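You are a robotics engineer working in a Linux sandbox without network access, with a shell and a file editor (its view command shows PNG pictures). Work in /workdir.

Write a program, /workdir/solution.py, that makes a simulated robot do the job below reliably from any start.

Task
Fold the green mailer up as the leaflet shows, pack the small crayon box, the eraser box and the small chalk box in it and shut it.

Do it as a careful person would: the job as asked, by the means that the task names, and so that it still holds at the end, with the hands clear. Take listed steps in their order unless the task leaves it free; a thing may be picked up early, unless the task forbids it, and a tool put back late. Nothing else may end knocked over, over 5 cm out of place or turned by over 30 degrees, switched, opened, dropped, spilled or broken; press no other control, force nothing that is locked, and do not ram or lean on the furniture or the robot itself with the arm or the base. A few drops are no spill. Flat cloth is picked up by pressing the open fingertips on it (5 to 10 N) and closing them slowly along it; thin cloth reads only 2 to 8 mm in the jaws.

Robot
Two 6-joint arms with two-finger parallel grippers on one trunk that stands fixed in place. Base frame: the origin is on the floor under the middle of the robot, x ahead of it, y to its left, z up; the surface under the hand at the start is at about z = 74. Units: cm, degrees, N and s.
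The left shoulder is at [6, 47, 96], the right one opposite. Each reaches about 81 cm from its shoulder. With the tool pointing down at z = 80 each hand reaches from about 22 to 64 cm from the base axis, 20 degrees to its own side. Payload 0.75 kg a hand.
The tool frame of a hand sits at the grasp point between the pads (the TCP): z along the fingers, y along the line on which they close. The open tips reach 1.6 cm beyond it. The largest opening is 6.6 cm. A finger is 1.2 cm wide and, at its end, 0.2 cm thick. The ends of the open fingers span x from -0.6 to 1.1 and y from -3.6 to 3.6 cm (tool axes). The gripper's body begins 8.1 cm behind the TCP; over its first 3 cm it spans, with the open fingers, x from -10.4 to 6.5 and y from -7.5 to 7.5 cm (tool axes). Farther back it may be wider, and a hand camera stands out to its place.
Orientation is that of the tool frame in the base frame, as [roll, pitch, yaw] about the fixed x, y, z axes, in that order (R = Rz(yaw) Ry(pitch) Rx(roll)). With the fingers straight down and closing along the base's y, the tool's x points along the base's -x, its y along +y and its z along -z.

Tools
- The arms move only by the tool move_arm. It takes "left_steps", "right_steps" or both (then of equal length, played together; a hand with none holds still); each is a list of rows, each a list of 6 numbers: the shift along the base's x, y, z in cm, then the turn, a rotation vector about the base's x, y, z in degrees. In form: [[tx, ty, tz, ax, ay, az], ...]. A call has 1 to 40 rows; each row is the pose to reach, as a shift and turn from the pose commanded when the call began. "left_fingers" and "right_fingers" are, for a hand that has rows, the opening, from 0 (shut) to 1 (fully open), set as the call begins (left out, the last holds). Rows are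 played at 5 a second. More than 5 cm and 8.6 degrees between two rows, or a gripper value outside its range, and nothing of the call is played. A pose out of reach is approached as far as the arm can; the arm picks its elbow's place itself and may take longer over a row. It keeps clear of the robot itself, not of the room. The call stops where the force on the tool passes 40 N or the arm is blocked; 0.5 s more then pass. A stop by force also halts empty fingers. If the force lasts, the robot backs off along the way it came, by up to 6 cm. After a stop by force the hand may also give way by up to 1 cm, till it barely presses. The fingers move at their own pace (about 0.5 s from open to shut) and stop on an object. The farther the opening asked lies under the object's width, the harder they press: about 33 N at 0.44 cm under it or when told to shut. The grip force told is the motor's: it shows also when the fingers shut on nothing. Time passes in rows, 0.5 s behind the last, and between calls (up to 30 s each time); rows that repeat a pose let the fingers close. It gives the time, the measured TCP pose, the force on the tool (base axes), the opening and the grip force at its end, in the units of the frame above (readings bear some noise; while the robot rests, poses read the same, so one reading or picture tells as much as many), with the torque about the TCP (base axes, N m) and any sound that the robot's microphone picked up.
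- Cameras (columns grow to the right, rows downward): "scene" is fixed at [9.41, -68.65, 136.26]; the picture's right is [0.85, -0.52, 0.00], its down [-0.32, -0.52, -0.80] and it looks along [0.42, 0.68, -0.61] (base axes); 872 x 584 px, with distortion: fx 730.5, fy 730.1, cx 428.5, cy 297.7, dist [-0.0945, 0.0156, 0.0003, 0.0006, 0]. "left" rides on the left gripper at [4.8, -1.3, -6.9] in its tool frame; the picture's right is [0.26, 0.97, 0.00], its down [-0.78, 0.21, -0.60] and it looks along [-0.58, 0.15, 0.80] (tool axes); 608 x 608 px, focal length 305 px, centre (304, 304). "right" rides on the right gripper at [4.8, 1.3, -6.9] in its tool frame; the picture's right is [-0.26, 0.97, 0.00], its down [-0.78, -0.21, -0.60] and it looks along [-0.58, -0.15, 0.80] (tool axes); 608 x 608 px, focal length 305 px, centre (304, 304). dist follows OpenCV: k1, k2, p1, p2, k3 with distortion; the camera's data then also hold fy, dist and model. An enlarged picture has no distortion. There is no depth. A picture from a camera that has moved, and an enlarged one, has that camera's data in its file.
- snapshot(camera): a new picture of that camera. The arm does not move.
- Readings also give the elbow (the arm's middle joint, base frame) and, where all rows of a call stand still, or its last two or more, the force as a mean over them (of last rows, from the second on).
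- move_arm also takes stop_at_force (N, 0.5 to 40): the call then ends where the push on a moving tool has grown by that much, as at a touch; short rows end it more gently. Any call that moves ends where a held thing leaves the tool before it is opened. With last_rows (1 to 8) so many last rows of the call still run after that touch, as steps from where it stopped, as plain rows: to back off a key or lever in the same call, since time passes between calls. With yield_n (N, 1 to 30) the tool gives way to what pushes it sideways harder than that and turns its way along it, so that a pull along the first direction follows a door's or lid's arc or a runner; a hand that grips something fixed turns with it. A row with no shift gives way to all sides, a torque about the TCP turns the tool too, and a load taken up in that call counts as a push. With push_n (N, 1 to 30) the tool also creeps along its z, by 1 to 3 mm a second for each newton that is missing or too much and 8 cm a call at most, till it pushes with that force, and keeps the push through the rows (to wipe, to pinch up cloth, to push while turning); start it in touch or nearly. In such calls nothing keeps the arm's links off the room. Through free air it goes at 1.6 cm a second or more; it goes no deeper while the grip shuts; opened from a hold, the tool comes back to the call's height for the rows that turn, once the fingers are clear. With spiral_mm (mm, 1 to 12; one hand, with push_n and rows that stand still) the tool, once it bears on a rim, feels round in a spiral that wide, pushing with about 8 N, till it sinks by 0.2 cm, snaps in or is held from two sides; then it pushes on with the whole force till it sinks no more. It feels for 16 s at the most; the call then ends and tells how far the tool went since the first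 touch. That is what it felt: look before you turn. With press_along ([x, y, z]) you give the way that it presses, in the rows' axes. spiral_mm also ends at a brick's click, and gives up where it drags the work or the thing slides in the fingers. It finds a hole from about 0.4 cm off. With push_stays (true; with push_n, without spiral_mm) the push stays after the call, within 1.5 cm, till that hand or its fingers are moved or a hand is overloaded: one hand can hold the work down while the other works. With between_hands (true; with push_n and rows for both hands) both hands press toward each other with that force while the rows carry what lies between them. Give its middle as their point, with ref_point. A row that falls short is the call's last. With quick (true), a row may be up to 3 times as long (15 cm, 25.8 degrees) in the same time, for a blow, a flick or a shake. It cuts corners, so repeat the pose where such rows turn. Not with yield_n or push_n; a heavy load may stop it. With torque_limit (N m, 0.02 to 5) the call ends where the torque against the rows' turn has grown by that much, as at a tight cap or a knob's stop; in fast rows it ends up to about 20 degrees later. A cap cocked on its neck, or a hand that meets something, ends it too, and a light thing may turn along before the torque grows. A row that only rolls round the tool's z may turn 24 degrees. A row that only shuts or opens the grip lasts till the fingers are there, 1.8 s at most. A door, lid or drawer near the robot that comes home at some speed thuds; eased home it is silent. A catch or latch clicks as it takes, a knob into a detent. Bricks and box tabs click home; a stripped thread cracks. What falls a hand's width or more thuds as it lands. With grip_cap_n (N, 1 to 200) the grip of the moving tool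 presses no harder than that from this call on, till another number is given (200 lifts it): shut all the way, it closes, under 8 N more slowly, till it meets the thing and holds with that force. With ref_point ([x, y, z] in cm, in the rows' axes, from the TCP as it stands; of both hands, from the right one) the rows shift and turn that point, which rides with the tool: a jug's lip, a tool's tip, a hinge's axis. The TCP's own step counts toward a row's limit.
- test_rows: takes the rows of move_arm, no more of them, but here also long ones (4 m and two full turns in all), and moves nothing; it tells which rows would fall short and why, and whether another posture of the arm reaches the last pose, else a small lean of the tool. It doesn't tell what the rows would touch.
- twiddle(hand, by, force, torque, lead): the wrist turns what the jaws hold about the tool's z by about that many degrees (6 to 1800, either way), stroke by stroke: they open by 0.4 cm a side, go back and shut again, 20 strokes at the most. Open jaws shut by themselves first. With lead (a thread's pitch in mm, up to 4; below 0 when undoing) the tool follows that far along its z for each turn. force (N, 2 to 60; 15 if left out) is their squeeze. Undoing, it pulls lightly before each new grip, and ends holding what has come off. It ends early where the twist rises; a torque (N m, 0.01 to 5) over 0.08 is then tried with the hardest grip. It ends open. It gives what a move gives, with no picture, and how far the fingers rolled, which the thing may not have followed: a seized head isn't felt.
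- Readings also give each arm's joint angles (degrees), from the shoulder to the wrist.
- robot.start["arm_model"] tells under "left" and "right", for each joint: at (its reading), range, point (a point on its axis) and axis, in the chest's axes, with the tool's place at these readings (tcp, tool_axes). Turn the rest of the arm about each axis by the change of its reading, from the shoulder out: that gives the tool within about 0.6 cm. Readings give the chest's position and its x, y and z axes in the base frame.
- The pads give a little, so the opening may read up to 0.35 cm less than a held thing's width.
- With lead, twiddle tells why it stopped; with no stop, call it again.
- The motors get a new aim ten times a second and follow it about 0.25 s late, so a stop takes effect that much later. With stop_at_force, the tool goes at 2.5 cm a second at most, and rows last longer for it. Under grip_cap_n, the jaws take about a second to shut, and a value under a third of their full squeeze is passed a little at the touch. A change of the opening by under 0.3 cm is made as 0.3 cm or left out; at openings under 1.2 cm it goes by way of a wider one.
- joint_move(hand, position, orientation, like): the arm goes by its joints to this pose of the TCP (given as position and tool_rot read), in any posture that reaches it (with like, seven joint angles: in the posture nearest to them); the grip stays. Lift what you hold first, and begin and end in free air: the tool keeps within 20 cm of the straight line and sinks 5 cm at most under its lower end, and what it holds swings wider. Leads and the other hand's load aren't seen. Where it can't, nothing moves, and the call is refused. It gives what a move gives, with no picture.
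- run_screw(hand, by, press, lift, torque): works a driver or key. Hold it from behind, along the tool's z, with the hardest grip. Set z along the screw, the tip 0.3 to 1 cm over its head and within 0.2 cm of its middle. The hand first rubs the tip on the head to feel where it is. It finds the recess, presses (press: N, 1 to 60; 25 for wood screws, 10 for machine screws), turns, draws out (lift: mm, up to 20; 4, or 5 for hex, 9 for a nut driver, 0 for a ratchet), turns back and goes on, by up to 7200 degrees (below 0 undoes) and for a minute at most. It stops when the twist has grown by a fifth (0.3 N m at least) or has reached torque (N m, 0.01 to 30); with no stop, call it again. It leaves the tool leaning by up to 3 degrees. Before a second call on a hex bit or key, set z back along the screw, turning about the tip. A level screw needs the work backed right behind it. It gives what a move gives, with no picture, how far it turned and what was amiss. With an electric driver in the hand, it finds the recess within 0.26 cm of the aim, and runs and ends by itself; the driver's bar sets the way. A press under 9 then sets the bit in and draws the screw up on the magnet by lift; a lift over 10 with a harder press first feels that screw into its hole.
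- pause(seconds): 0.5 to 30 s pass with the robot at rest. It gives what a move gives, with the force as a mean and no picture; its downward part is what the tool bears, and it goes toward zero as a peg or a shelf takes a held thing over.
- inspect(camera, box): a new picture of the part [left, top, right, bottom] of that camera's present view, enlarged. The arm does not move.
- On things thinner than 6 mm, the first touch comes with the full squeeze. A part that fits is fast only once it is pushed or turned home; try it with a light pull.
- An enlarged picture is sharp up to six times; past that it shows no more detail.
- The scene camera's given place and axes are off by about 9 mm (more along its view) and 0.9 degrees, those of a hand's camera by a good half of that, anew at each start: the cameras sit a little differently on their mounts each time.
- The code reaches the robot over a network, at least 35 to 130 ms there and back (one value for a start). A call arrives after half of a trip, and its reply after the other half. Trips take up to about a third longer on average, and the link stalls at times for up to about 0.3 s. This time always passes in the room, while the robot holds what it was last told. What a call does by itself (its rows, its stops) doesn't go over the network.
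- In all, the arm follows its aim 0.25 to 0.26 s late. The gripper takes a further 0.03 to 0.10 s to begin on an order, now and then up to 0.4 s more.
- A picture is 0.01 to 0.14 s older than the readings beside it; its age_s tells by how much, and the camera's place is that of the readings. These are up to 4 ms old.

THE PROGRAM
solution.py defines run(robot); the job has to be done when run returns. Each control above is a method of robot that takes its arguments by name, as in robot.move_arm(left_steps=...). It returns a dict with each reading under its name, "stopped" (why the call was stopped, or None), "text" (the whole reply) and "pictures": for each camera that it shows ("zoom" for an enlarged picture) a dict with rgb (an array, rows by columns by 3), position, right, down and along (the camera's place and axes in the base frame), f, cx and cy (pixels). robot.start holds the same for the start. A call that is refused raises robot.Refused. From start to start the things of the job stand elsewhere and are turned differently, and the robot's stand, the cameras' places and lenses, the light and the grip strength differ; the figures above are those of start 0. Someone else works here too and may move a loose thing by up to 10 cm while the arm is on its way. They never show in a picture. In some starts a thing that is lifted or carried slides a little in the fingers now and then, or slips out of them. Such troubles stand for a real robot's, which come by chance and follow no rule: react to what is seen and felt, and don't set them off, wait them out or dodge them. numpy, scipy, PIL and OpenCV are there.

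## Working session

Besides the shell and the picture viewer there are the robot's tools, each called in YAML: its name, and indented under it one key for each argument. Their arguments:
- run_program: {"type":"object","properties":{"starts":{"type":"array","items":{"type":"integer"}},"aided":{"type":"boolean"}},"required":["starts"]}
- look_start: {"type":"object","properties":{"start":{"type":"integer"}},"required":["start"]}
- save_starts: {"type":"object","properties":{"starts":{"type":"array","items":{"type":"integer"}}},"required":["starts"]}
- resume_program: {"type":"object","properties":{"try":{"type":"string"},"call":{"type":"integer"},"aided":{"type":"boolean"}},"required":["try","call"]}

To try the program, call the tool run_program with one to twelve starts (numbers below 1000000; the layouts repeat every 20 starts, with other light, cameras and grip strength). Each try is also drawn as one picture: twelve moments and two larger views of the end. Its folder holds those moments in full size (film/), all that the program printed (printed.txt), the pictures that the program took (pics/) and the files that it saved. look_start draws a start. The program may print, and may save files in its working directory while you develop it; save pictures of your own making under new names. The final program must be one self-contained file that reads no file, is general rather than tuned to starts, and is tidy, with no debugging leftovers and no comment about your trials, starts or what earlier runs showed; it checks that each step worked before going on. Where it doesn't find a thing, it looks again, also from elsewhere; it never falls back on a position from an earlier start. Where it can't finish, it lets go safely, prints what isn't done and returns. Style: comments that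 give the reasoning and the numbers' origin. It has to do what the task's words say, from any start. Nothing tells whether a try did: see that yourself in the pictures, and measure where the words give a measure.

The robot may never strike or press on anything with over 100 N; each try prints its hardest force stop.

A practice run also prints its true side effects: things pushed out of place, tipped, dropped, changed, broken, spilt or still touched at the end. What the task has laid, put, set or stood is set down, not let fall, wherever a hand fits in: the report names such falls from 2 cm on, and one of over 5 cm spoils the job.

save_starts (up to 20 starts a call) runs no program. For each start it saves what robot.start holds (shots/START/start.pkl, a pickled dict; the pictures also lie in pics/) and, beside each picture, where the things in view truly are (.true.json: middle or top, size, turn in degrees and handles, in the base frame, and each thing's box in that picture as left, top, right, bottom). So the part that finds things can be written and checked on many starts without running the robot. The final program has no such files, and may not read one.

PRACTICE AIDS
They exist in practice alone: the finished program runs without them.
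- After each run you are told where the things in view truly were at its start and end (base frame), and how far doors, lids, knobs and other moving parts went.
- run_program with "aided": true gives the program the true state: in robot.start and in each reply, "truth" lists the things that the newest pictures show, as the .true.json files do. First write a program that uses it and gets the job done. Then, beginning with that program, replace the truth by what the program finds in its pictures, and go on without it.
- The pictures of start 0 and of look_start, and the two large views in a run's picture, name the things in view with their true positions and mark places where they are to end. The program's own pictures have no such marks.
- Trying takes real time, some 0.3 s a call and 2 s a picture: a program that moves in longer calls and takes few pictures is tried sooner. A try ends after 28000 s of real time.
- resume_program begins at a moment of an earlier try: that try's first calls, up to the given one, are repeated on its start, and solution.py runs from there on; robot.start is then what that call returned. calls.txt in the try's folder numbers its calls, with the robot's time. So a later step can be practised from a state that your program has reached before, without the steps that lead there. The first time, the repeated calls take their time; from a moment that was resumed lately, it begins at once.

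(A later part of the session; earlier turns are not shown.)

View /workdir/pics/all_scene.png

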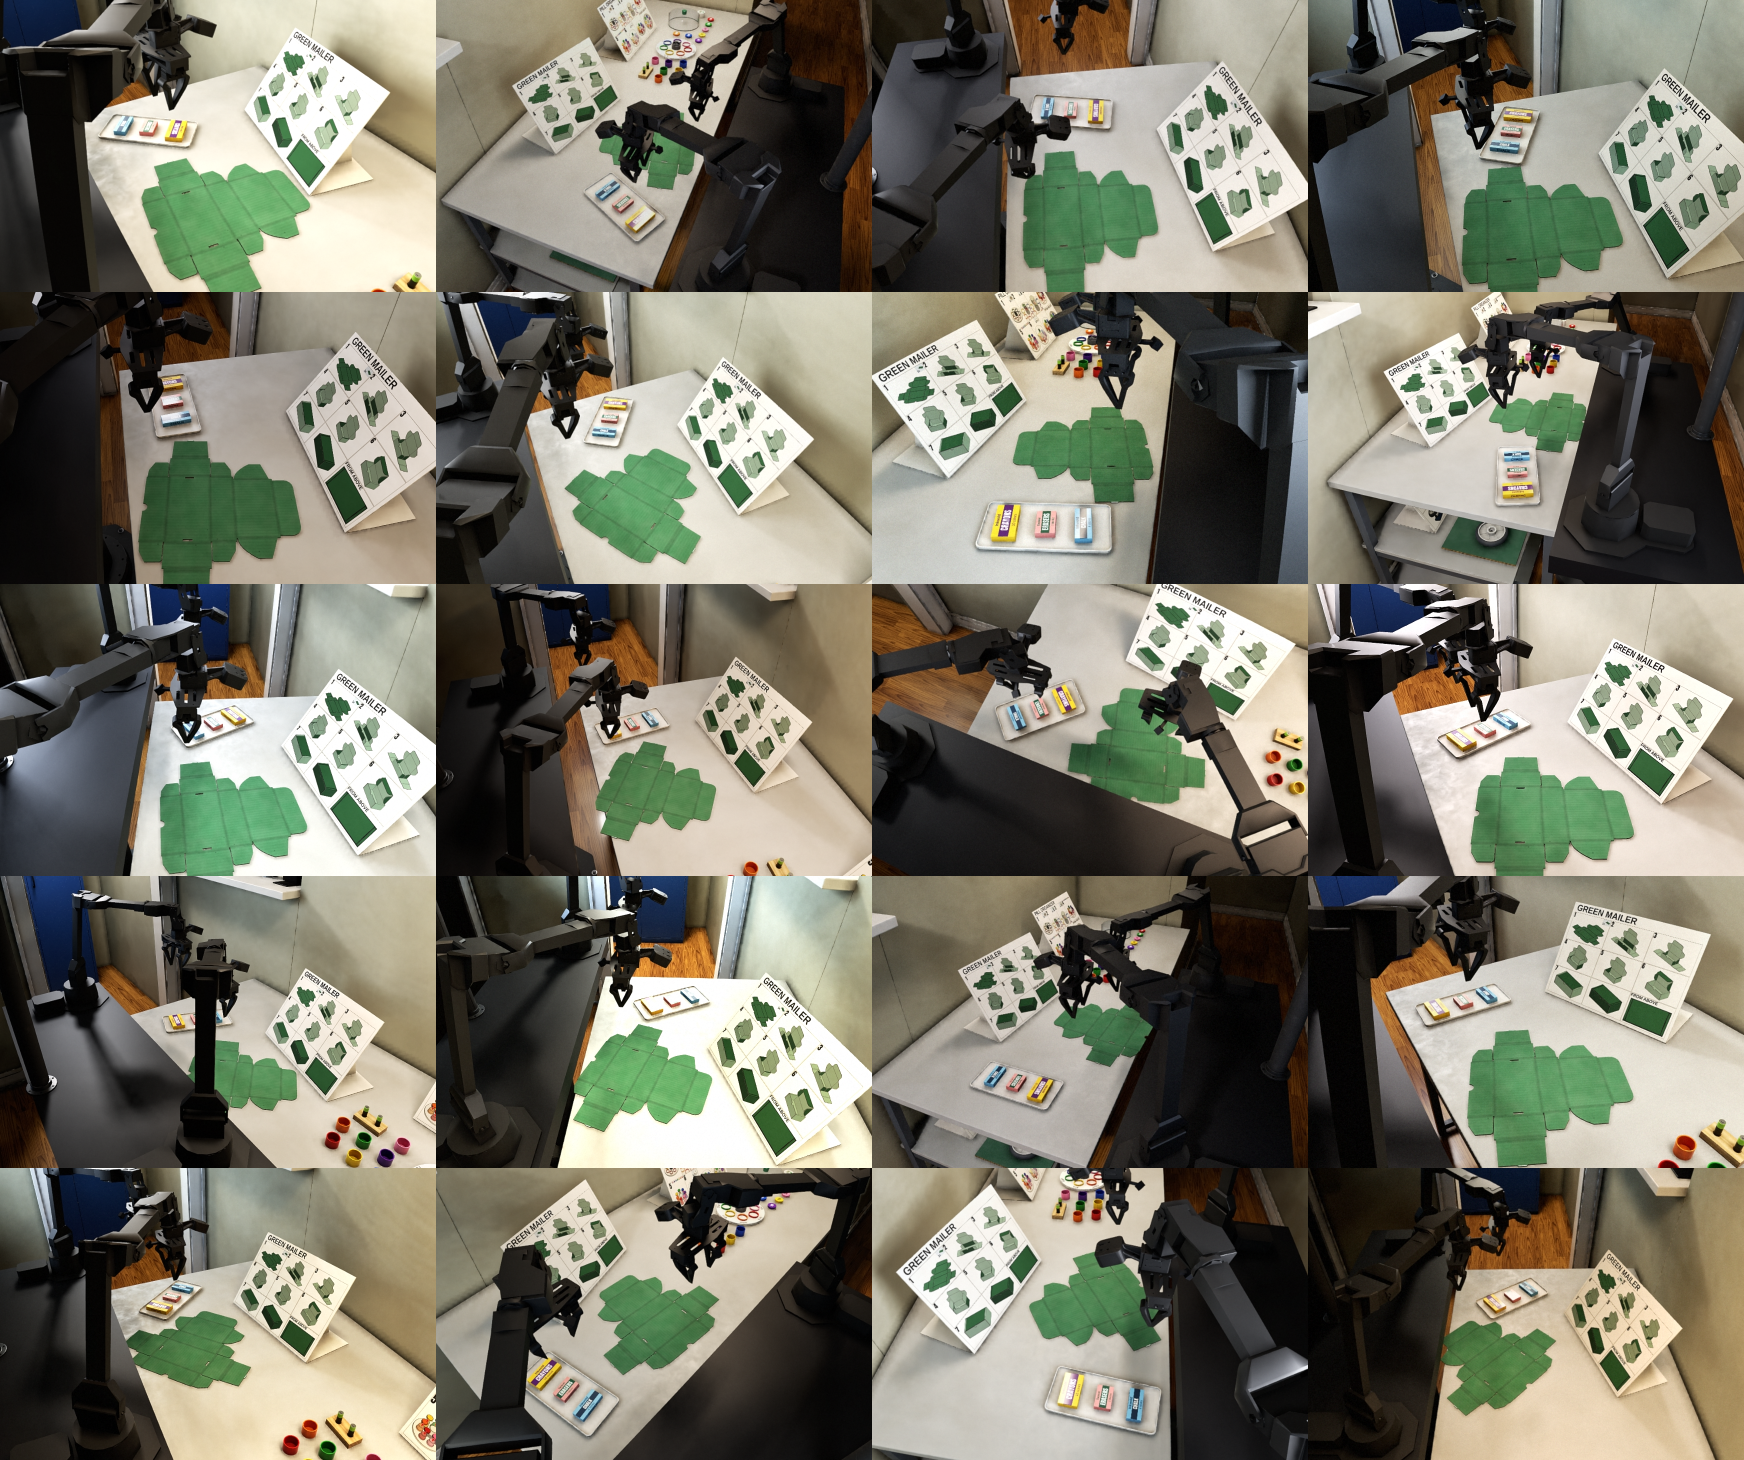

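```bash
cd /workdir; cat > tab.py <<'E'
import json,pickle,numpy as np
for i in range(20):
    T={}
    for c in ('scene','left','right'):
        for t in json.load(open(f'shots/{i}/pics/000_{c}.true.json'))['things']: T[t['name']]=t
    s=pickle.load(open(f'shots/{i}/start.pkl','rb'))
    m=T['green mailer']
    print(i,m['centre'],m['size'],m['yaw'],'|',[ (T[n]['centre'][:2],T[n]['yaw']) for n in ('small crayon box','eraser box','small chalk box','supply tray') if n in T], np.round(s['pictures']['scene']['position']), s['left_position'],s['right_position'])
    if i<20: print('     ',[T[n]['size'] for n in ('small crayon box','eraser box','small chalk box')], len(T))
print(T.keys())
E
python3 tab.py
```

```text
0 [36.0, -18.8, 74.1] [18.6, 10.3, 0.3] -99.0 | [([46.8, 13.6], -129.0), ([40.3, 19.3], -129.0), ([34.4, 24.6], -129.0), ([40.3, 19.3], -132.0)] [  9. -69. 136.] [38.94, 14.97, 97.33] [33.4, -11.44, 103.13]
      [[9.0, 5.0, 1.7], [6.2, 4.2, 1.6], [8.4, 3.6, 1.6]] 16
1 [39.0, -4.9, 74.1] [18.6, 10.3, 0.3] -78.0 | [([35.2, 31.2], 69.0), ([43.1, 27.6], 69.0), ([50.4, 24.3], 69.0), ([43.1, 27.6], 66.0)] [  9.  93. 173.] [35.04, 31.72, 99.74] [28.19, -5.52, 94.38]
      [[9.0, 5.0, 1.7], [6.2, 4.2, 1.6], [8.4, 3.6, 1.6]] 16
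2 [34.3, -12.4, 74.1] [18.6, 10.3, 0.3] -92.0 | [([48.3, 23.2], -99.0), ([39.9, 25.0], -99.0), ([32.1, 26.8], -99.0), ([39.9, 25.0], -102.0)] [ 38. -48. 161.] [39.91, 25.3, 103.67] [27.96, -6.99, 94.43]
      [[9.0, 5.0, 1.7], [6.2, 4.2, 1.6], [8.4, 3.6, 1.6]] 16
3 [36.9, -20.0, 74.1] [18.6, 10.3, 0.3] -102.0 | [([51.8, 23.3], -27.0), ([47.4, 15.9], -27.0), ([43.4, 8.9], -27.0), ([47.4, 15.9], -30.0)] [ 26. -73. 144.] [38.58, 15.93, 97.57] [32.63, -13.36, 98.98]
      [[9.0, 5.0, 1.7], [6.2, 4.2, 1.6], [8.4, 3.6, 1.6]] 16
4 [37.4, -19.4, 74.1] [18.6, 10.3, 0.3] -102.0 | [([39.1, 27.0], 3.0), ([39.1, 18.4], 3.0), ([39.1, 10.4], 3.0), ([39.1, 18.4], 0.0)] [ 30. -66. 147.] [31.42, 16.41, 107.48] [31.78, -15.41, 106.78]
      [[9.0, 5.0, 1.7], [6.2, 4.2, 1.6], [8.4, 3.6, 1.6]] 16
5 [39.0, -13.7, 74.1] [18.6, 10.3, 0.3] -60.0 | [([53.8, 33.5], -33.0), ([48.7, 26.5], -33.0), ([44.0, 20.1], -33.0), ([48.7, 26.5], -36.0)] [ 25. -56. 147.] [36.88, 19.7, 101.96] [28.15, -6.27, 107.4]
      [[9.0, 5.0, 1.7], [6.2, 4.2, 1.6], [8.4, 3.6, 1.6]] 16
6 [33.3, -18.8, 74.1] [18.6, 10.3, 0.3] -76.0 | [([49.5, 14.7], -75.0), ([41.0, 13.0], -75.0), ([33.2, 11.4], -75.0)] [ 19.  63. 135.] [27.93, 7.56, 105.86] [32.28, -14.35, 103.35]
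      [[9.0, 5.0, 1.7], [6.2, 4.2, 1.6], [8.4, 3.6, 1.6]] 16
7 [29.5, -10.8, 74.1] [18.6, 10.3, 0.3] -86.0 | [([32.8, 33.5], 20.0), ([35.3, 25.3], 20.0), ([37.7, 17.7], 20.0), ([35.3, 25.3], 17.0)] [ 10. 111. 150.] [37.13, 29.35, 103.86] [34.91, -3.65, 98.05]
      [[9.0, 5.0, 1.7], [6.2, 4.2, 1.6], [8.4, 3.6, 1.6]] 16
8 [35.6, -13.8, 74.1] [18.6, 10.3, 0.3] -86.0 | [([48.5, 30.7], -60.0), ([40.9, 26.8], -60.0), ([33.8, 23.1], -60.0), ([40.9, 26.8], -63.0)] [ 36. -65. 141.] [33.17, 25.37, 102.49] [33.36, -11.37, 102.33]
      [[9.0, 5.0, 1.7], [6.2, 4.2, 1.6], [8.4, 3.6, 1.6]] 16
9 [41.2, -10.5, 74.1] [18.6, 10.3, 0.3] -123.0 | [([38.6, 18.8], 101.0), ([47.1, 19.9], 101.0), ([55.0, 21.0], 101.0)] [ 21. -90. 169.] [30.47, 18.14, 107.63] [33.8, -10.11, 101.31]
      [[9.0, 5.0, 1.7], [6.2, 4.2, 1.6], [8.4, 3.6, 1.6]] 16
10 [29.9, -20.5, 74.1] [18.6, 10.3, 0.3] -75.0 | [([41.5, 9.4], -133.0), ([35.6, 15.6], -133.0), ([30.1, 21.4], -133.0), ([35.6, 15.6], -136.0)] [  5. -15. 174.] [32.48, 14.07, 99.44] [35.46, -22.0, 99.85]
      [[9.0, 5.0, 1.7], [6.2, 4.2, 1.6], [8.4, 3.6, 1.6]] 16
11 [37.8, -23.2, 74.1] [18.6, 10.3, 0.3] -115.0 | [([33.3, 10.4], 107.0), ([41.7, 12.5], 107.0), ([49.4, 14.5], 107.0), ([41.7, 12.5], 104.0)] [ 14. -78. 141.] [33.57, 11.05, 97.66] [31.79, -15.4, 101.5]
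      [[9.0, 5.0, 1.7], [6.2, 4.2, 1.6], [8.4, 3.6, 1.6]] 16
12 [31.9, -16.0, 74.1] [18.6, 10.3, 0.3] -134.0 | [([36.8, 21.9], 74.0), ([44.9, 19.0], 74.0), ([52.4, 16.4], 74.0), ([44.9, 19.0], 71.0)] [-24. -95. 153.] [36.91, 19.6, 101.95] [32.41, -13.94, 99.35]
      [[9.0, 5.0, 1.7], [6.2, 4.2, 1.6], [8.4, 3.6, 1.6]] 16
13 [31.6, -14.7, 74.1] [18.6, 10.3, 0.3] -111.0 | [([39.5, 16.8], 119.0), ([47.3, 20.6], 119.0), ([54.5, 24.1], 119.0)] [ 40. -79. 145.] [32.46, 14.04, 105.05] [32.89, -12.75, 100.14]
      [[9.0, 5.0, 1.7], [6.2, 4.2, 1.6], [8.4, 3.6, 1.6]] 16
14 [33.2, -15.7, 74.1] [18.6, 10.3, 0.3] -94.0 | [([46.6, 25.6], 93.0), ([55.2, 25.5], 93.0), ([63.2, 25.5], 93.0)] [  4.  96. 157.] [35.6, 21.89, 106.14] [33.59, -10.63, 97.22]
      [[9.0, 5.0, 1.7], [6.2, 4.2, 1.6], [8.4, 3.6, 1.6]] 16
15 [39.8, -17.1, 74.1] [18.6, 10.3, 0.3] -116.0 | [([34.6, 22.8], 91.0), ([43.2, 22.6], 91.0), ([51.2, 22.4], 91.0), ([43.2, 22.6], 88.0)] [ 11. -71. 134.] [36.61, 20.09, 102.6] [33.81, -9.97, 103.16]
      [[9.0, 5.0, 1.7], [6.2, 4.2, 1.6], [8.4, 3.6, 1.6]] 16
16 [34.5, -13.4, 74.1] [18.6, 10.3, 0.3] -51.0 | [([35.4, 16.0], 131.0), ([42.1, 21.3], 131.0), ([48.4, 26.3], 131.0), ([42.1, 21.3], 128.0)] [   8. -100.  150.] [31.3, 16.54, 104.33] [33.74, -10.3, 103.43]
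      [[9.0, 5.0, 1.7], [6.2, 4.2, 1.6], [8.4, 3.6, 1.6]] 16
17 [37.8, -14.5, 74.1] [18.6, 10.3, 0.3] -95.0 | [([51.7, 22.6], -80.0), ([43.1, 21.5], -80.0), ([35.2, 20.5], -80.0), ([43.1, 21.5], -83.0)] [ -2.  37. 157.] [35.64, 21.88, 105.94] [26.49, -11.56, 106.73]
      [[9.0, 5.0, 1.7], [6.2, 4.2, 1.6], [8.4, 3.6, 1.6]] 16
18 [36.1, -26.6, 74.1] [18.6, 10.3, 0.3] -58.0 | [([44.1, 9.0], -94.0), ([35.6, 10.0], -94.0), ([27.6, 10.9], -94.0), ([35.6, 10.0], -97.0)] [ 36.  50. 156.] [28.31, 5.99, 106.85] [37.09, -26.1, 105.44]
      [[9.0, 5.0, 1.7], [6.2, 4.2, 1.6], [8.4, 3.6, 1.6]] 16
19 [39.3, -16.8, 74.1] [18.6, 10.3, 0.3] 45.0 | [([35.0, 14.8], 126.0), ([42.2, 19.5], 126.0), ([48.9, 23.9], 126.0), ([42.2, 19.5], 123.0)] [ 41. -94. 169.] [37.76, 17.77, 100.12] [27.03, -10.24, 106.77]
      [[9.0, 5.0, 1.7], [6.2, 4.2, 1.6], [8.4, 3.6, 1.6]] 16
dict_keys(['green mailer', 'small crayon box', 'green mailer inside', 'eraser box', 'small chalk box', 'supply tray', 'green mailer right lid wing', 'green mailer lid', 'green mailer back wall', 'green mailer left lid wing', 'green mailer right back ear', 'green mailer left back ear', 'green mailer tuck flap', 'green mailer left outer wall', 'green mailer right inner wall', 'green mailer left wall top'])
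```

View /workdir/runs/002_start0/film.png

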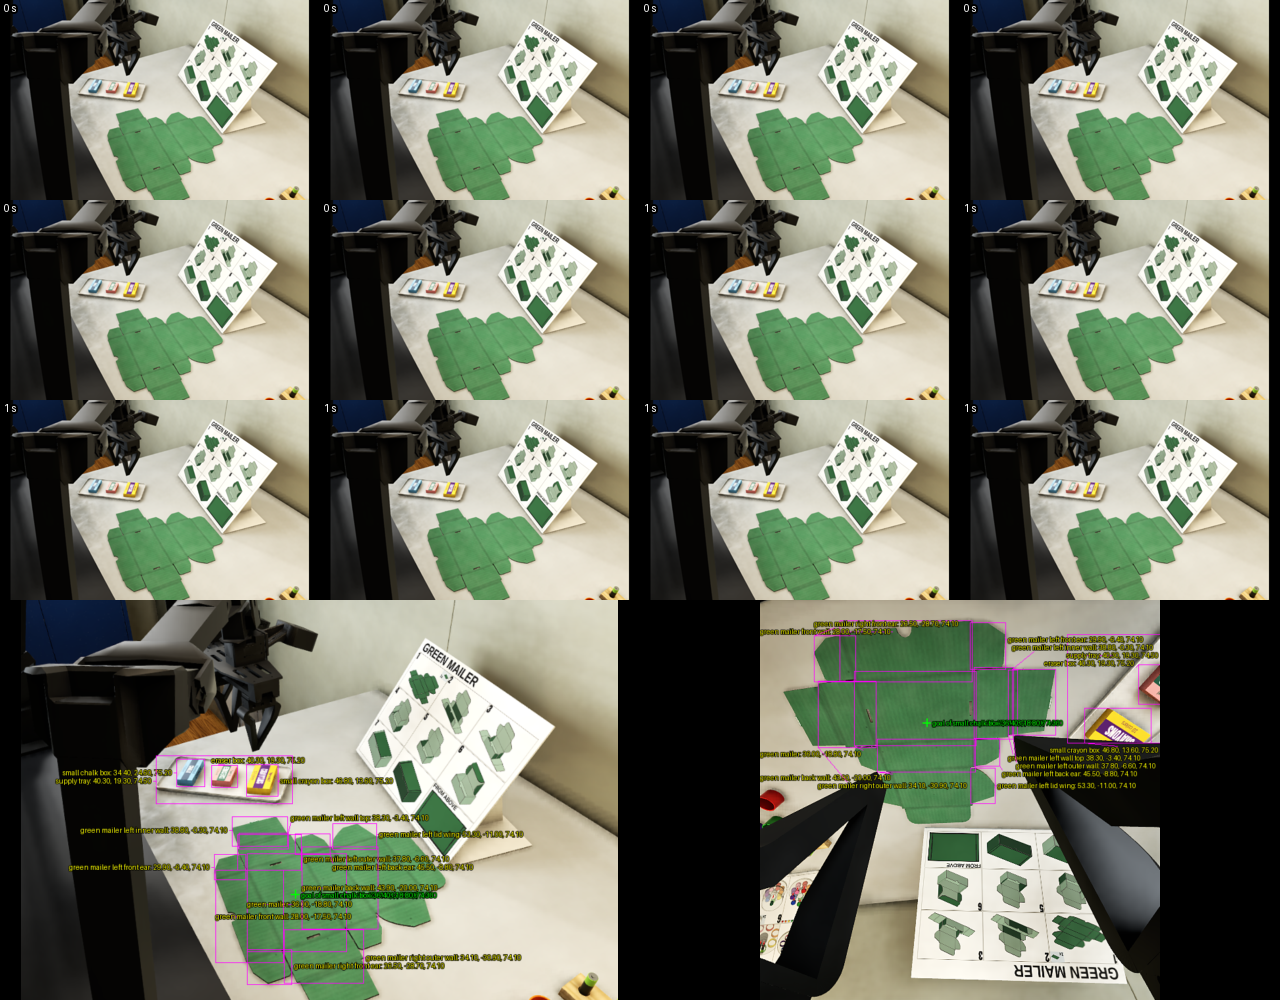

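```bash
cd /workdir; python3 -m pip list 2>/dev/null; which gcc g++ cc clang; python3 -c "
import cv2,numpy as np
ims=[cv2.imread(f'shots/{i}/pics/000_right.png') for i in range(20)]
ims=[cv2.resize(i,(360,360),interpolation=cv2.INTER_AREA) for i in ims]
cv2.imwrite('pics/all_right.png',np.vstack([np.hstack(ims[r*5:r*5+5]) for r in range(4)]))
"
cat > tab2.py <<'E'
import json,pickle,numpy as np,collections
P=collections.defaultdict(list)
for i in range(20):
    T={}
    for c in ('scene','left','right'):
        for t in json.load(open(f'shots/{i}/pics/000_{c}.true.json'))['things']: T[t['name']]=t
    m=T['green mailer']; a=np.radians(m['yaw'])
    R=np.array([[np.cos(a),-np.sin(a),0],[np.sin(a),np.cos(a),0],[0,0,1]]); c=np.array(m['centre'])
    for n,t in T.items():
        if 'pivot' in t:
            P[n].append(np.r_[(np.array(t['pivot'])-c)@R,(np.array(t['centre'])-c)@R,np.array(t['axis'])@R,((np.array(t['handles'][0])-c)@R if 'handles' in t else [0,0,0]),t['shut_open']])
np.set_printoptions(precision=2,suppress=True,linewidth=200)
for n,v in P.items(): print(n.ljust(32),len(v),np.mean(v,0))
E
python3 tab2.py
```

```text
green mailer left inner wall     16 [-15.81  -0.03   0.   -18.65  -0.04   0.    -0.     1.     0.   -20.73  -0.04   0.    90.     0.  ]
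green mailer left wall top       18 [-15.14  -0.01   0.   -15.49  -0.01   0.    -0.     1.     0.     0.     0.     0.    90.     0.  ]
green mailer left front ear      18 [ -8.97  -8.12   0.   -11.22  -7.92   0.    -0.     1.     0.   -12.94  -7.53   0.    90.     0.  ]
green mailer left outer wall     20 [ -9.33  -0.01   0.   -12.26  -0.01   0.    -0.     1.     0.     0.     0.     0.    90.     0.  ]
green mailer front wall          19 [ 0.   -5.15  0.    0.   -8.02  0.   -1.   -0.    0.    0.    0.    0.   90.    0.  ]
green mailer left back ear       20 [ -9.01   8.13   0.   -11.26   7.9    0.    -0.     1.     0.   -12.96   7.52   0.    90.     0.  ]
green mailer back wall           20 [-0.02  5.15  0.   -0.01  8.07  0.    1.    0.    0.    0.    0.    0.   90.    0.  ]
green mailer right front ear     15 [ 9.01 -8.11  0.   11.26 -7.88  0.    0.   -1.    0.   12.95 -7.49  0.   90.    0.  ]
green mailer right outer wall    18 [ 9.31  0.03  0.   12.25  0.03  0.    0.   -1.    0.    0.    0.    0.   90.    0.  ]
green mailer left lid wing       6 [ -8.25  15.75   0.   -10.35  15.94   0.    -0.     1.     0.   -12.34  16.96   0.    90.     0.  ]
green mailer right wall top      9 [15.13  0.03  0.   15.49  0.01  0.    0.   -1.    0.    0.    0.    0.   90.    0.  ]
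green mailer right back ear      11 [ 8.99  8.15  0.   11.23  7.91  0.    0.   -1.    0.   12.91  7.54  0.   90.    0.  ]
green mailer lid                 9 [ 0.01 10.96  0.   -0.01 15.94  0.    1.   -0.    0.    0.    0.    0.   90.    0.  ]
green mailer right inner wall    2 [15.79 -0.09  0.   18.62 -0.06  0.   -0.   -1.    0.   20.72 -0.1   0.   90.    0.  ]
green mailer right lid wing      2 [ 8.27 15.69  0.   10.39 15.91  0.   -0.   -1.    0.   12.39 16.91  0.   90.    0.  ]
green mailer tuck flap           1 [ 0.   20.93  0.    0.   23.48  0.    1.    0.    0.    0.   25.17  0.   90.    0.  ]which: no gcc in (/usr/local/sbin:/usr/local/bin:/usr/sbin:/usr/bin:/sbin:/bin)
which: no g++ in (/usr/local/sbin:/usr/local/bin:/usr/sbin:/usr/bin:/sbin:/bin)
which: no cc in (/usr/local/sbin:/usr/local/bin:/usr/sbin:/usr/bin:/sbin:/bin)
which: no clang in (/usr/local/sbin:/usr/local/bin:/usr/sbin:/usr/bin:/sbin:/bin)
```

View /workdir/pics/all_right.png

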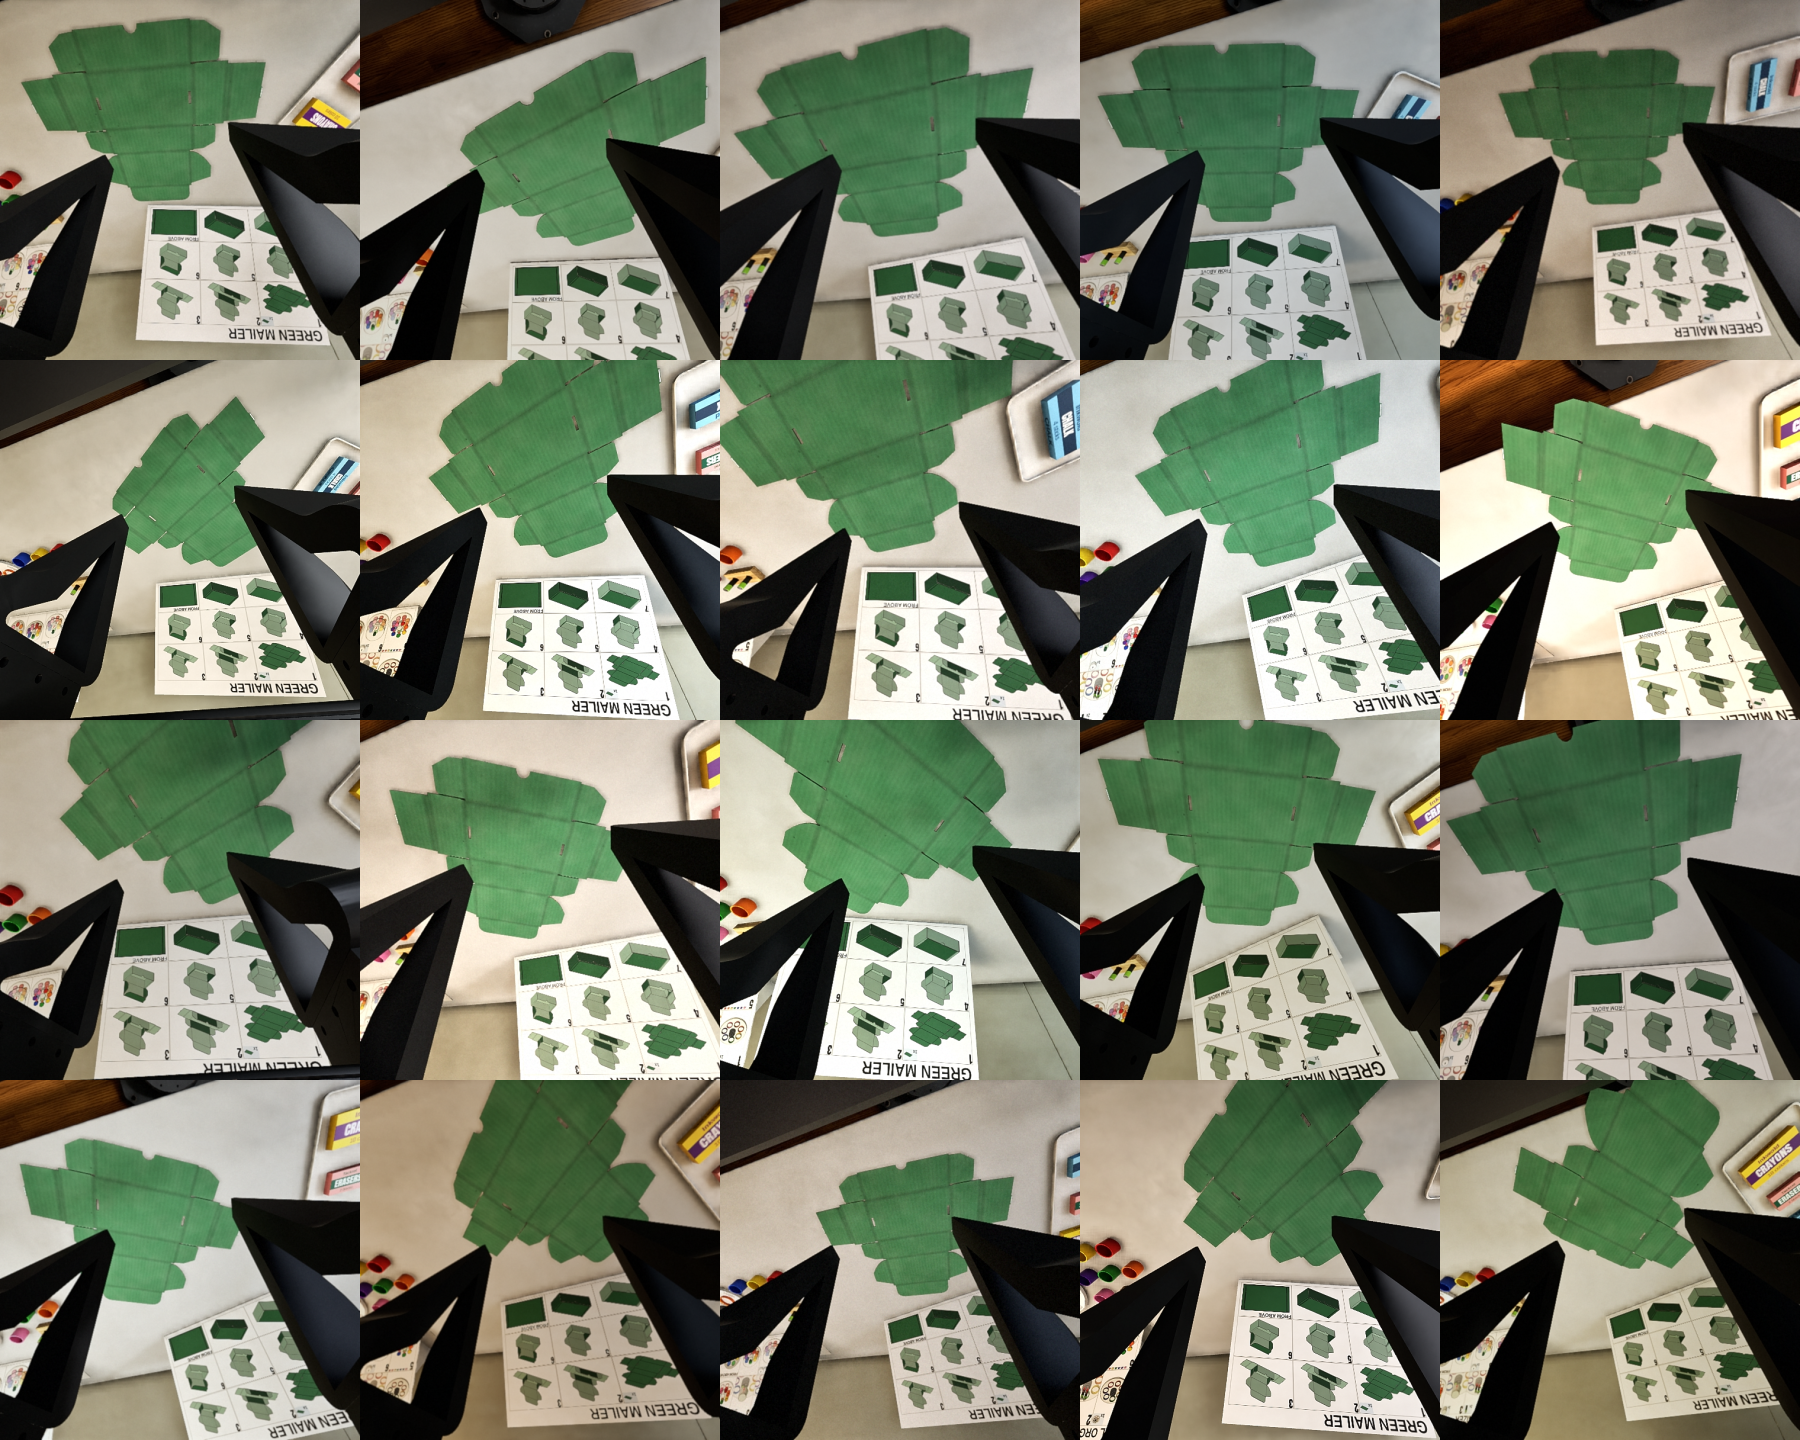

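```bash
cd /workdir; echo "X=5" > helper_probe.py; cat > solution.py <<'E'
import numpy as np, pickle, os, sys, time
def run(robot):
    print(os.getcwd(), os.listdir('.'), sys.version)
    try:
        import helper_probe; print('import ok', helper_probe.__file__)
    except Exception as e: print('import',e)
    print([a for a in dir(robot) if not a.startswith('__')])
    t=time.time()
    r=robot.move_arm(right_steps=[[0,-2,0,0,0,0],[0,-4,0,0,0,0]],right_fingers=0)
    print(time.time()-t, r['text'], list(r['pictures']), type(r['pictures']))
    t=time.time()
    r=robot.move_arm(left_steps=[[0,-2,0,0,0,0],[0,-4,0,0,0,0]],left_fingers=0)
    print(time.time()-t, list(r['pictures']))
    t=time.time()
    r=robot.move_arm(left_steps=[[0,2,0,0,0,0],[0,4,0,0,0,0]],right_steps=[[0,0,2,0,0,0],[0,0,4,0,0,0]])
    print(time.time()-t, list(r['pictures']))
    for c in ('left','right','scene'):
        t=time.time(); r=robot.snapshot(camera=c); x=r['pictures'][c]['rgb'].shape; print(time.time()-t, r['text'], list(r['pictures']))
    t=time.time(); r=robot.pause(seconds=0.5); print(time.time()-t, r['text'])
    t=time.time(); r=robot.test_rows(right_steps=[[40,0,0,0,0,0],[80,0,0,0,0,0]]); print(time.time()-t, r)
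    pickle.dump({1:2},open('x.pkl','wb'))
E
```

```text
(no output)
```

run_program:
  starts: [0]

```text
start 0: the program ran to its end; ended at 5 s after 8 calls; force stops 0; side effects: none; picture: runs/003_start0/film.png
truly, at the start (base frame, cm): green mailer middle [36.0, -18.8, 74.1], turned -99.0 degrees; small crayon box middle [46.8, 13.6, 75.2], turned -129.0 degrees; green mailer inside top [36.4, -18.8, 74.3], turned -99.0 degrees; eraser box middle [40.3, 19.3, 75.2], turned -129.0 degrees; small chalk box middle [34.4, 24.6, 75.2], turned -129.0 degrees; supply tray middle [40.3, 19.3, 74.5], turned -132.0 degrees; green mailer left inner wall middle [38.8, -0.3, 74.1], turned to -0.0 degrees (shut 90.0, open 0.0); green mailer left wall top middle [38.3, -3.4, 74.1], turned to -0.0 degrees (shut 90.0, open 0.0); green mailer left front ear middle [29.9, -6.4, 74.1], turned to -0.0 degrees (shut 90.0, open 0.0); green mailer left outer wall middle [37.8, -6.6, 74.1], turned to -0.0 degrees (shut 90.0, open 0.0); green mailer front wall middle [28.0, -17.5, 74.1], turned to 0.0 degrees (shut 90.0, open 0.0); green mailer left back ear middle [45.5, -8.8, 74.1], turned to 0.0 degrees (shut 90.0, open 0.0); green mailer back wall middle [43.9, -20.0, 74.1], turned to -0.0 degrees (shut 90.0, open 0.0); green mailer right front ear middle [26.5, -28.7, 74.1], turned to -0.0 degrees (shut 90.0, open 0.0); green mailer right outer wall middle [34.1, -30.9, 74.1], turned to -0.0 degrees (shut 90.0, open 0.0); green mailer left lid wing middle [53.3, -11.0, 74.1], turned to 0.0 degrees (shut 90.0, open 0.0)
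truly, at the end (base frame, cm): green mailer middle [36.0, -18.8, 74.1], turned -99.0 degrees; small crayon box middle [46.8, 13.6, 75.2], turned -129.0 degrees; green mailer inside top [36.4, -18.8, 74.3], turned -99.0 degrees; eraser box middle [40.3, 19.3, 75.2], turned -129.0 degrees; small chalk box middle [34.4, 24.6, 75.2], turned -129.0 degrees; supply tray middle [40.3, 19.3, 74.5], turned -132.0 degrees; green mailer left inner wall middle [38.8, -0.3, 74.1], turned to -0.0 degrees (shut 90.0, open 0.0); green mailer left wall top middle [38.3, -3.4, 74.1], turned to -0.0 degrees (shut 90.0, open 0.0); green mailer left outer wall middle [37.8, -6.6, 74.1], turned to -0.0 degrees (shut 90.0, open 0.0); green mailer left front ear middle [29.9, -6.4, 74.1], turned to -0.0 degrees (shut 90.0, open 0.0); green mailer left back ear middle [45.5, -8.8, 74.1], turned to 0.0 degrees (shut 90.0, open 0.0); green mailer front wall middle [28.0, -17.5, 74.1], turned to 0.0 degrees (shut 90.0, open 0.0); green mailer back wall middle [43.9, -20.0, 74.1], turned to -0.0 degrees (shut 90.0, open 0.0); green mailer right front ear middle [26.5, -28.7, 74.1], turned to -0.0 degrees (shut 90.0, open 0.0); green mailer right outer wall middle [34.1, -30.9, 74.1], turned to -0.0 degrees (shut 90.0, open 0.0); green mailer left lid wing middle [53.3, -11.0, 74.1], turned to 0.0 degrees (shut 90.0, open 0.0)
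truly, parts that move: green mailer left inner wall turns from 90 (shut) to 0 (open) degrees: -0 at the start, -0 to -0 on the way, -0 at the end; green mailer left wall top turns from 90 (shut) to 0 (open) degrees: -0 at the start, -0 to -0 on the way, -0 at the end; green mailer left front ear turns from 90 (shut) to 0 (open) degrees: -0 at the start, -0 to -0 on the way, -0 at the end; green mailer left outer wall turns from 90 (shut) to 0 (open) degrees: -0 at the start, -0 to -0 on the way, -0 at the end; green mailer front wall turns from 90 (shut) to 0 (open) degrees: 0 at the start, 0 to 0 on the way, 0 at the end; green mailer left back ear turns from 90 (shut) to 0 (open) degrees: 0 at the start, 0 to 0 on the way, 0 at the end; green mailer back wall turns from 90 (shut) to 0 (open) degrees: -0 at the start, -0 to -0 on the way, -0 at the end; green mailer right front ear turns from 90 (shut) to 0 (open) degrees: -0 at the start, -0 to -0 on the way, -0 at the end
/workdir/runs/003_start0 ['.link', 'solution.py', 'printed.txt', 'pics'] 3.13.15 (main, Aug  5 2026, 12:25:43) [GCC 15.3.0]
import No module named 'helper_probe'
['Refused', '_answer', '_n', 'start']
1.853550672531128 clock: 1.0
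left_position: [38.97, 14.93, 97.33]
left_tool_rot: [179.2, -0.9, 179.9]
left_force: [0.3, -1.7, 1.1]
left_wrist_torque: [0.06, -0.02, 0.0]
left_grip_width: 6.59
left_gripper_force: 0.0
left_joint angles: [44.2, 21.9, 0.0, 76.3, 0.1, 83.0, 44.0]
left_elbow: [18.0, 35.3, 121.6]
right_position: [33.33, -15.08, 102.95]
right_tool_rot: [-178.8, -1.1, -179.7]
right_force: [3.3, 4.5, 1.6]
right_wrist_torque: [-0.03, -0.03, -0.03]
right_grip_width: 0.0
right_gripper_force: 25.9
right_joint angles: [49.4, 13.1, 0.0, 78.7, 0.1, 89.8, 49.0]
right_elbow: [14.2, -37.38, 123.91]
right joints allow a turn about the tool's z of: [120.0, -220.0]
chest position: [-0.03, 0.01, 96.0]
chest axes: [[1.0, 0.0, 0.0], [0.0, 1.0, 0.0], [0.0, 0.0, 1.0]] [] <class 'dict'>
2.058971405029297 []
1.4938359260559082 []
1.0942845344543457 taken ['left']
1.9523708820343018 taken ['right']
1.603745460510254 taken ['scene']
1.6077489852905273 clock: 4.9
left_position: [38.81, 14.72, 96.63]
left_tool_rot: [178.8, -1.5, -180.0]
left_force: [4.1, -4.6, -0.1]
left_mean force: [4.05, -4.28, 0.47]
left_wrist_torque: [0.03, 0.04, 0.03]
left_grip_width: 0.0
left_gripper_force: 25.6
left_joint angles: [44.4, 22.8, 0.0, 76.4, 0.3, 82.8, 44.3]
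left_elbow: [18.2, 35.0, 121.41]
right_position: [33.27, -15.27, 106.88]
right_tool_rot: [-178.8, -1.2, -179.6]
right_force: [-2.3, -1.9, -2.5]
right_mean force: [-2.39, -2.08, -2.54]
right_wrist_torque: [-0.01, -0.07, -0.04]
right_grip_width: 0.0
right_gripper_force: 26.0
right_joint angles: [49.3, 13.0, 0.0, 71.4, 0.1, 97.3, 48.8]
right_elbow: [14.21, -37.51, 123.9]
chest position: [-0.03, 0.01, 96.0]
chest axes: [[1.0, 0.0, 0.0], [0.0, 1.0, 0.0], [0.0, 0.0, 1.0]]
0.505192756652832 {'stopped': None, 'text': 'right hand would fall short: row 1, 2 (row 1: the arm is stretched; short by 26.9 cm and 0.0 degrees; no clear posture reaches the last pose from here)', 'right hand would fall short': 'row 1, 2 (row 1: the arm is stretched; short by 26.9 cm and 0.0 degrees; no clear posture reaches the last pose from here)', 'pictures': {}}
```

```bash
cd /workdir; ls runs; cat runs/003*/printed.txt; ls runs/003*/ runs/003*/pics
```

```text
002_start0
003_start0
/workdir/runs/003_start0 ['.link', 'solution.py', 'printed.txt', 'pics'] 3.13.15 (main, Aug  5 2026, 12:25:43) [GCC 15.3.0]
import No module named 'helper_probe'
['Refused', '_answer', '_n', 'start']
1.853550672531128 clock: 1.0
left_position: [38.97, 14.93, 97.33]
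left_tool_rot: [179.2, -0.9, 179.9]
left_force: [0.3, -1.7, 1.1]
left_wrist_torque: [0.06, -0.02, 0.0]
left_grip_width: 6.59
left_gripper_force: 0.0
left_joint angles: [44.2, 21.9, 0.0, 76.3, 0.1, 83.0, 44.0]
left_elbow: [18.0, 35.3, 121.6]
right_position: [33.33, -15.08, 102.95]
right_tool_rot: [-178.8, -1.1, -179.7]
right_force: [3.3, 4.5, 1.6]
right_wrist_torque: [-0.03, -0.03, -0.03]
right_grip_width: 0.0
right_gripper_force: 25.9
right_joint angles: [49.4, 13.1, 0.0, 78.7, 0.1, 89.8, 49.0]
right_elbow: [14.2, -37.38, 123.91]
right joints allow a turn about the tool's z of: [120.0, -220.0]
chest position: [-0.03, 0.01, 96.0]
chest axes: [[1.0, 0.0, 0.0], [0.0, 1.0, 0.0], [0.0, 0.0, 1.0]] [] <class 'dict'>
2.058971405029297 []
1.4938359260559082 []
1.0942845344543457 taken ['left']
1.9523708820343018 taken ['right']
1.603745460510254 taken ['scene']
1.6077489852905273 clock: 4.9
left_position: [38.81, 14.72, 96.63]
left_tool_rot: [178.8, -1.5, -180.0]
left_force: [4.1, -4.6, -0.1]
left_mean force: [4.05, -4.28, 0.47]
left_wrist_torque: [0.03, 0.04, 0.03]
left_grip_width: 0.0
left_gripper_force: 25.6
left_joint angles: [44.4, 22.8, 0.0, 76.4, 0.3, 82.8, 44.3]
left_elbow: [18.2, 35.0, 121.41]
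right_position: [33.27, -15.27, 106.88]
right_tool_rot: [-178.8, -1.2, -179.6]
right_force: [-2.3, -1.9, -2.5]
right_mean force: [-2.39, -2.08, -2.54]
right_wrist_torque: [-0.01, -0.07, -0.04]
right_grip_width: 0.0
right_gripper_force: 26.0
right_joint angles: [49.3, 13.0, 0.0, 71.4, 0.1, 97.3, 48.8]
right_elbow: [14.21, -37.51, 123.9]
chest position: [-0.03, 0.01, 96.0]
chest axes: [[1.0, 0.0, 0.0], [0.0, 1.0, 0.0], [0.0, 0.0, 1.0]]
0.505192756652832 {'stopped': None, 'text': 'right hand would fall short: row 1, 2 (row 1: the arm is stretched; short by 26.9 cm and 0.0 degrees; no clear posture reaches the last pose from here)', 'right hand would fall short': 'row 1, 2 (row 1: the arm is stretched; short by 26.9 cm and 0.0 degrees; no clear posture reaches the last pose from here)', 'pictures': {}}
runs/003_start0/:
calls.txt
film
film.png
pics
printed.txt
solution.py
x.pkl

runs/003_start0/pics:
000_left.json
000_left.png
000_right.json
000_right.png
000_scene.json
000_scene.png
004_left.json
004_left.png
005_right.json
005_right.png
006_scene.json
006_scene.png
```

```bash
cd /workdir; rm helper_probe.py; mkdir -p dev; cat > dev/lib0.py <<'E'
import numpy as np, pickle
from scipy.spatial.transform import Rotation as Rot
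np.set_printoptions(precision=2,suppress=True,linewidth=200)
def rv(v): return Rot.from_rotvec(np.radians(v)).as_matrix()
def lg(R): return np.degrees(Rot.from_matrix(R).as_rotvec())
def rpy(a): return Rot.from_euler('xyz',a,degrees=True).as_matrix()
DOWN=np.diag([-1.,1,-1])
def Rz(a): return rv([0,0,a])
def Ry(a): return rv([0,a,0])
def Rx(a): return rv([a,0,0])
class Rig:
    def __init__(s,robot):
        s.r=robot; s.last=robot.start; s.log=[]
        s.cmd={h:s.read(h) for h in ('left','right')}
    def read(s,h): return np.array(s.last[h+'_position'],float), rpy(s.last[h+'_tool_rot'])
    def note(s,r,**kw):
        if 'left_position' in r: s.last=r
        s.log.append(dict(r={k:v for k,v in r.items() if k!='pictures'},cmd={h:(p.copy(),R.copy()) for h,(p,R) in s.cmd.items()},
             pics={c:{k:v for k,v in p.items() if k!='rgb'} for c,p in r.get('pictures',{}).items()},**kw))
        pickle.dump(s.log,open('log.pkl','wb'))
        return r
    def go(s,left=None,right=None,step=4.,turn=8.,hold=0,**kw):
        tg={h:t for h,t in (('left',left),('right',right)) if t is not None}
        n=1
        for h,(p,R) in tg.items():
            p0,R0=s.cmd[h]; n=max(n,int(np.ceil(np.linalg.norm(np.array(p)-p0)/step)),int(np.ceil(np.linalg.norm(lg(R@R0.T))/turn)))
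        a={}
        for h,(p,R) in tg.items():
            p0,R0=s.cmd[h]; d=np.r_[np.array(p)-p0,lg(R@R0.T)]
            a[h+'_steps']=[(d*min(1,(i+1)/n)).tolist() for i in range(n+hold)]
        r=s.r.move_arm(**a,**kw)
        for h,(p,R) in tg.items(): s.cmd[h]=(np.array(p,float),R)
        s.note(r,kw=kw)
        if r['stopped']: print('STOP',r['stopped'])
        return r
    def snap(s,c,box=None):
        r=s.r.snapshot(camera=c) if box is None else s.r.inspect(camera=c,box=box)
        s.note(r,cam=c); return r
    def show(s,h):
        p,R=s.read(h); print(h,'read',p,'err',p-s.cmd[h][0],lg(R@s.cmd[h][1].T),'F',s.last[h+'_force'],'w',s.last[h+'_grip_width'],'q',s.last[h+'_joint angles'])
E
cat > solution.py <<'E'
import sys; sys.path.insert(0,'/workdir/dev')
from lib0 import *
def run(robot):
    g=Rig(robot)
    g.go(left=([30,35,105],DOWN),right=([25,-5,115],DOWN))
    g.snap('scene')
    for b in ([290,260,590,460],[290,400,590,584],[450,300,750,500]): g.snap('scene',b)
    # hands facing each other
    g.go(left=([36,14,95],Rz(90)@DOWN),right=([36,-8,100],Rz(-90)@DOWN),left_fingers=1,right_fingers=1); g.show('left'); g.show('right')
    g.snap('left');g.snap('right');g.snap('scene')
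    g.go(left=([36,14,95],Rz(0)@DOWN),right=([36,-8,100],Rx(20)@Rz(-90)@DOWN),left_fingers=1,right_fingers=1); g.show('left'); g.show('right')
    g.snap('right')
    g.go(left=([36,14,95],Rz(0)@DOWN),right=([36,-8,100],Rx(70)@Rz(-90)@DOWN),left_fingers=0,right_fingers=1); g.show('left'); g.show('right')
    g.snap('right');g.snap('scene');g.snap('left')
    g.go(left=([36,14,95],Rz(90)@DOWN),right=([36,-8,100],Rx(70)@Rz(-90)@DOWN),left_fingers=0,right_fingers=1); g.show('left'); g.show('right')
    g.snap('right');g.snap('scene');g.snap('left')
    g.go(left=([36,14,95],Rz(90)@DOWN),right=([36,-8,100],Rx(70)@Rz(-90)@DOWN),left_fingers=1,right_fingers=1); g.show('left'); g.show('right')
    g.snap('right')
E
```

```text
(no output)
```

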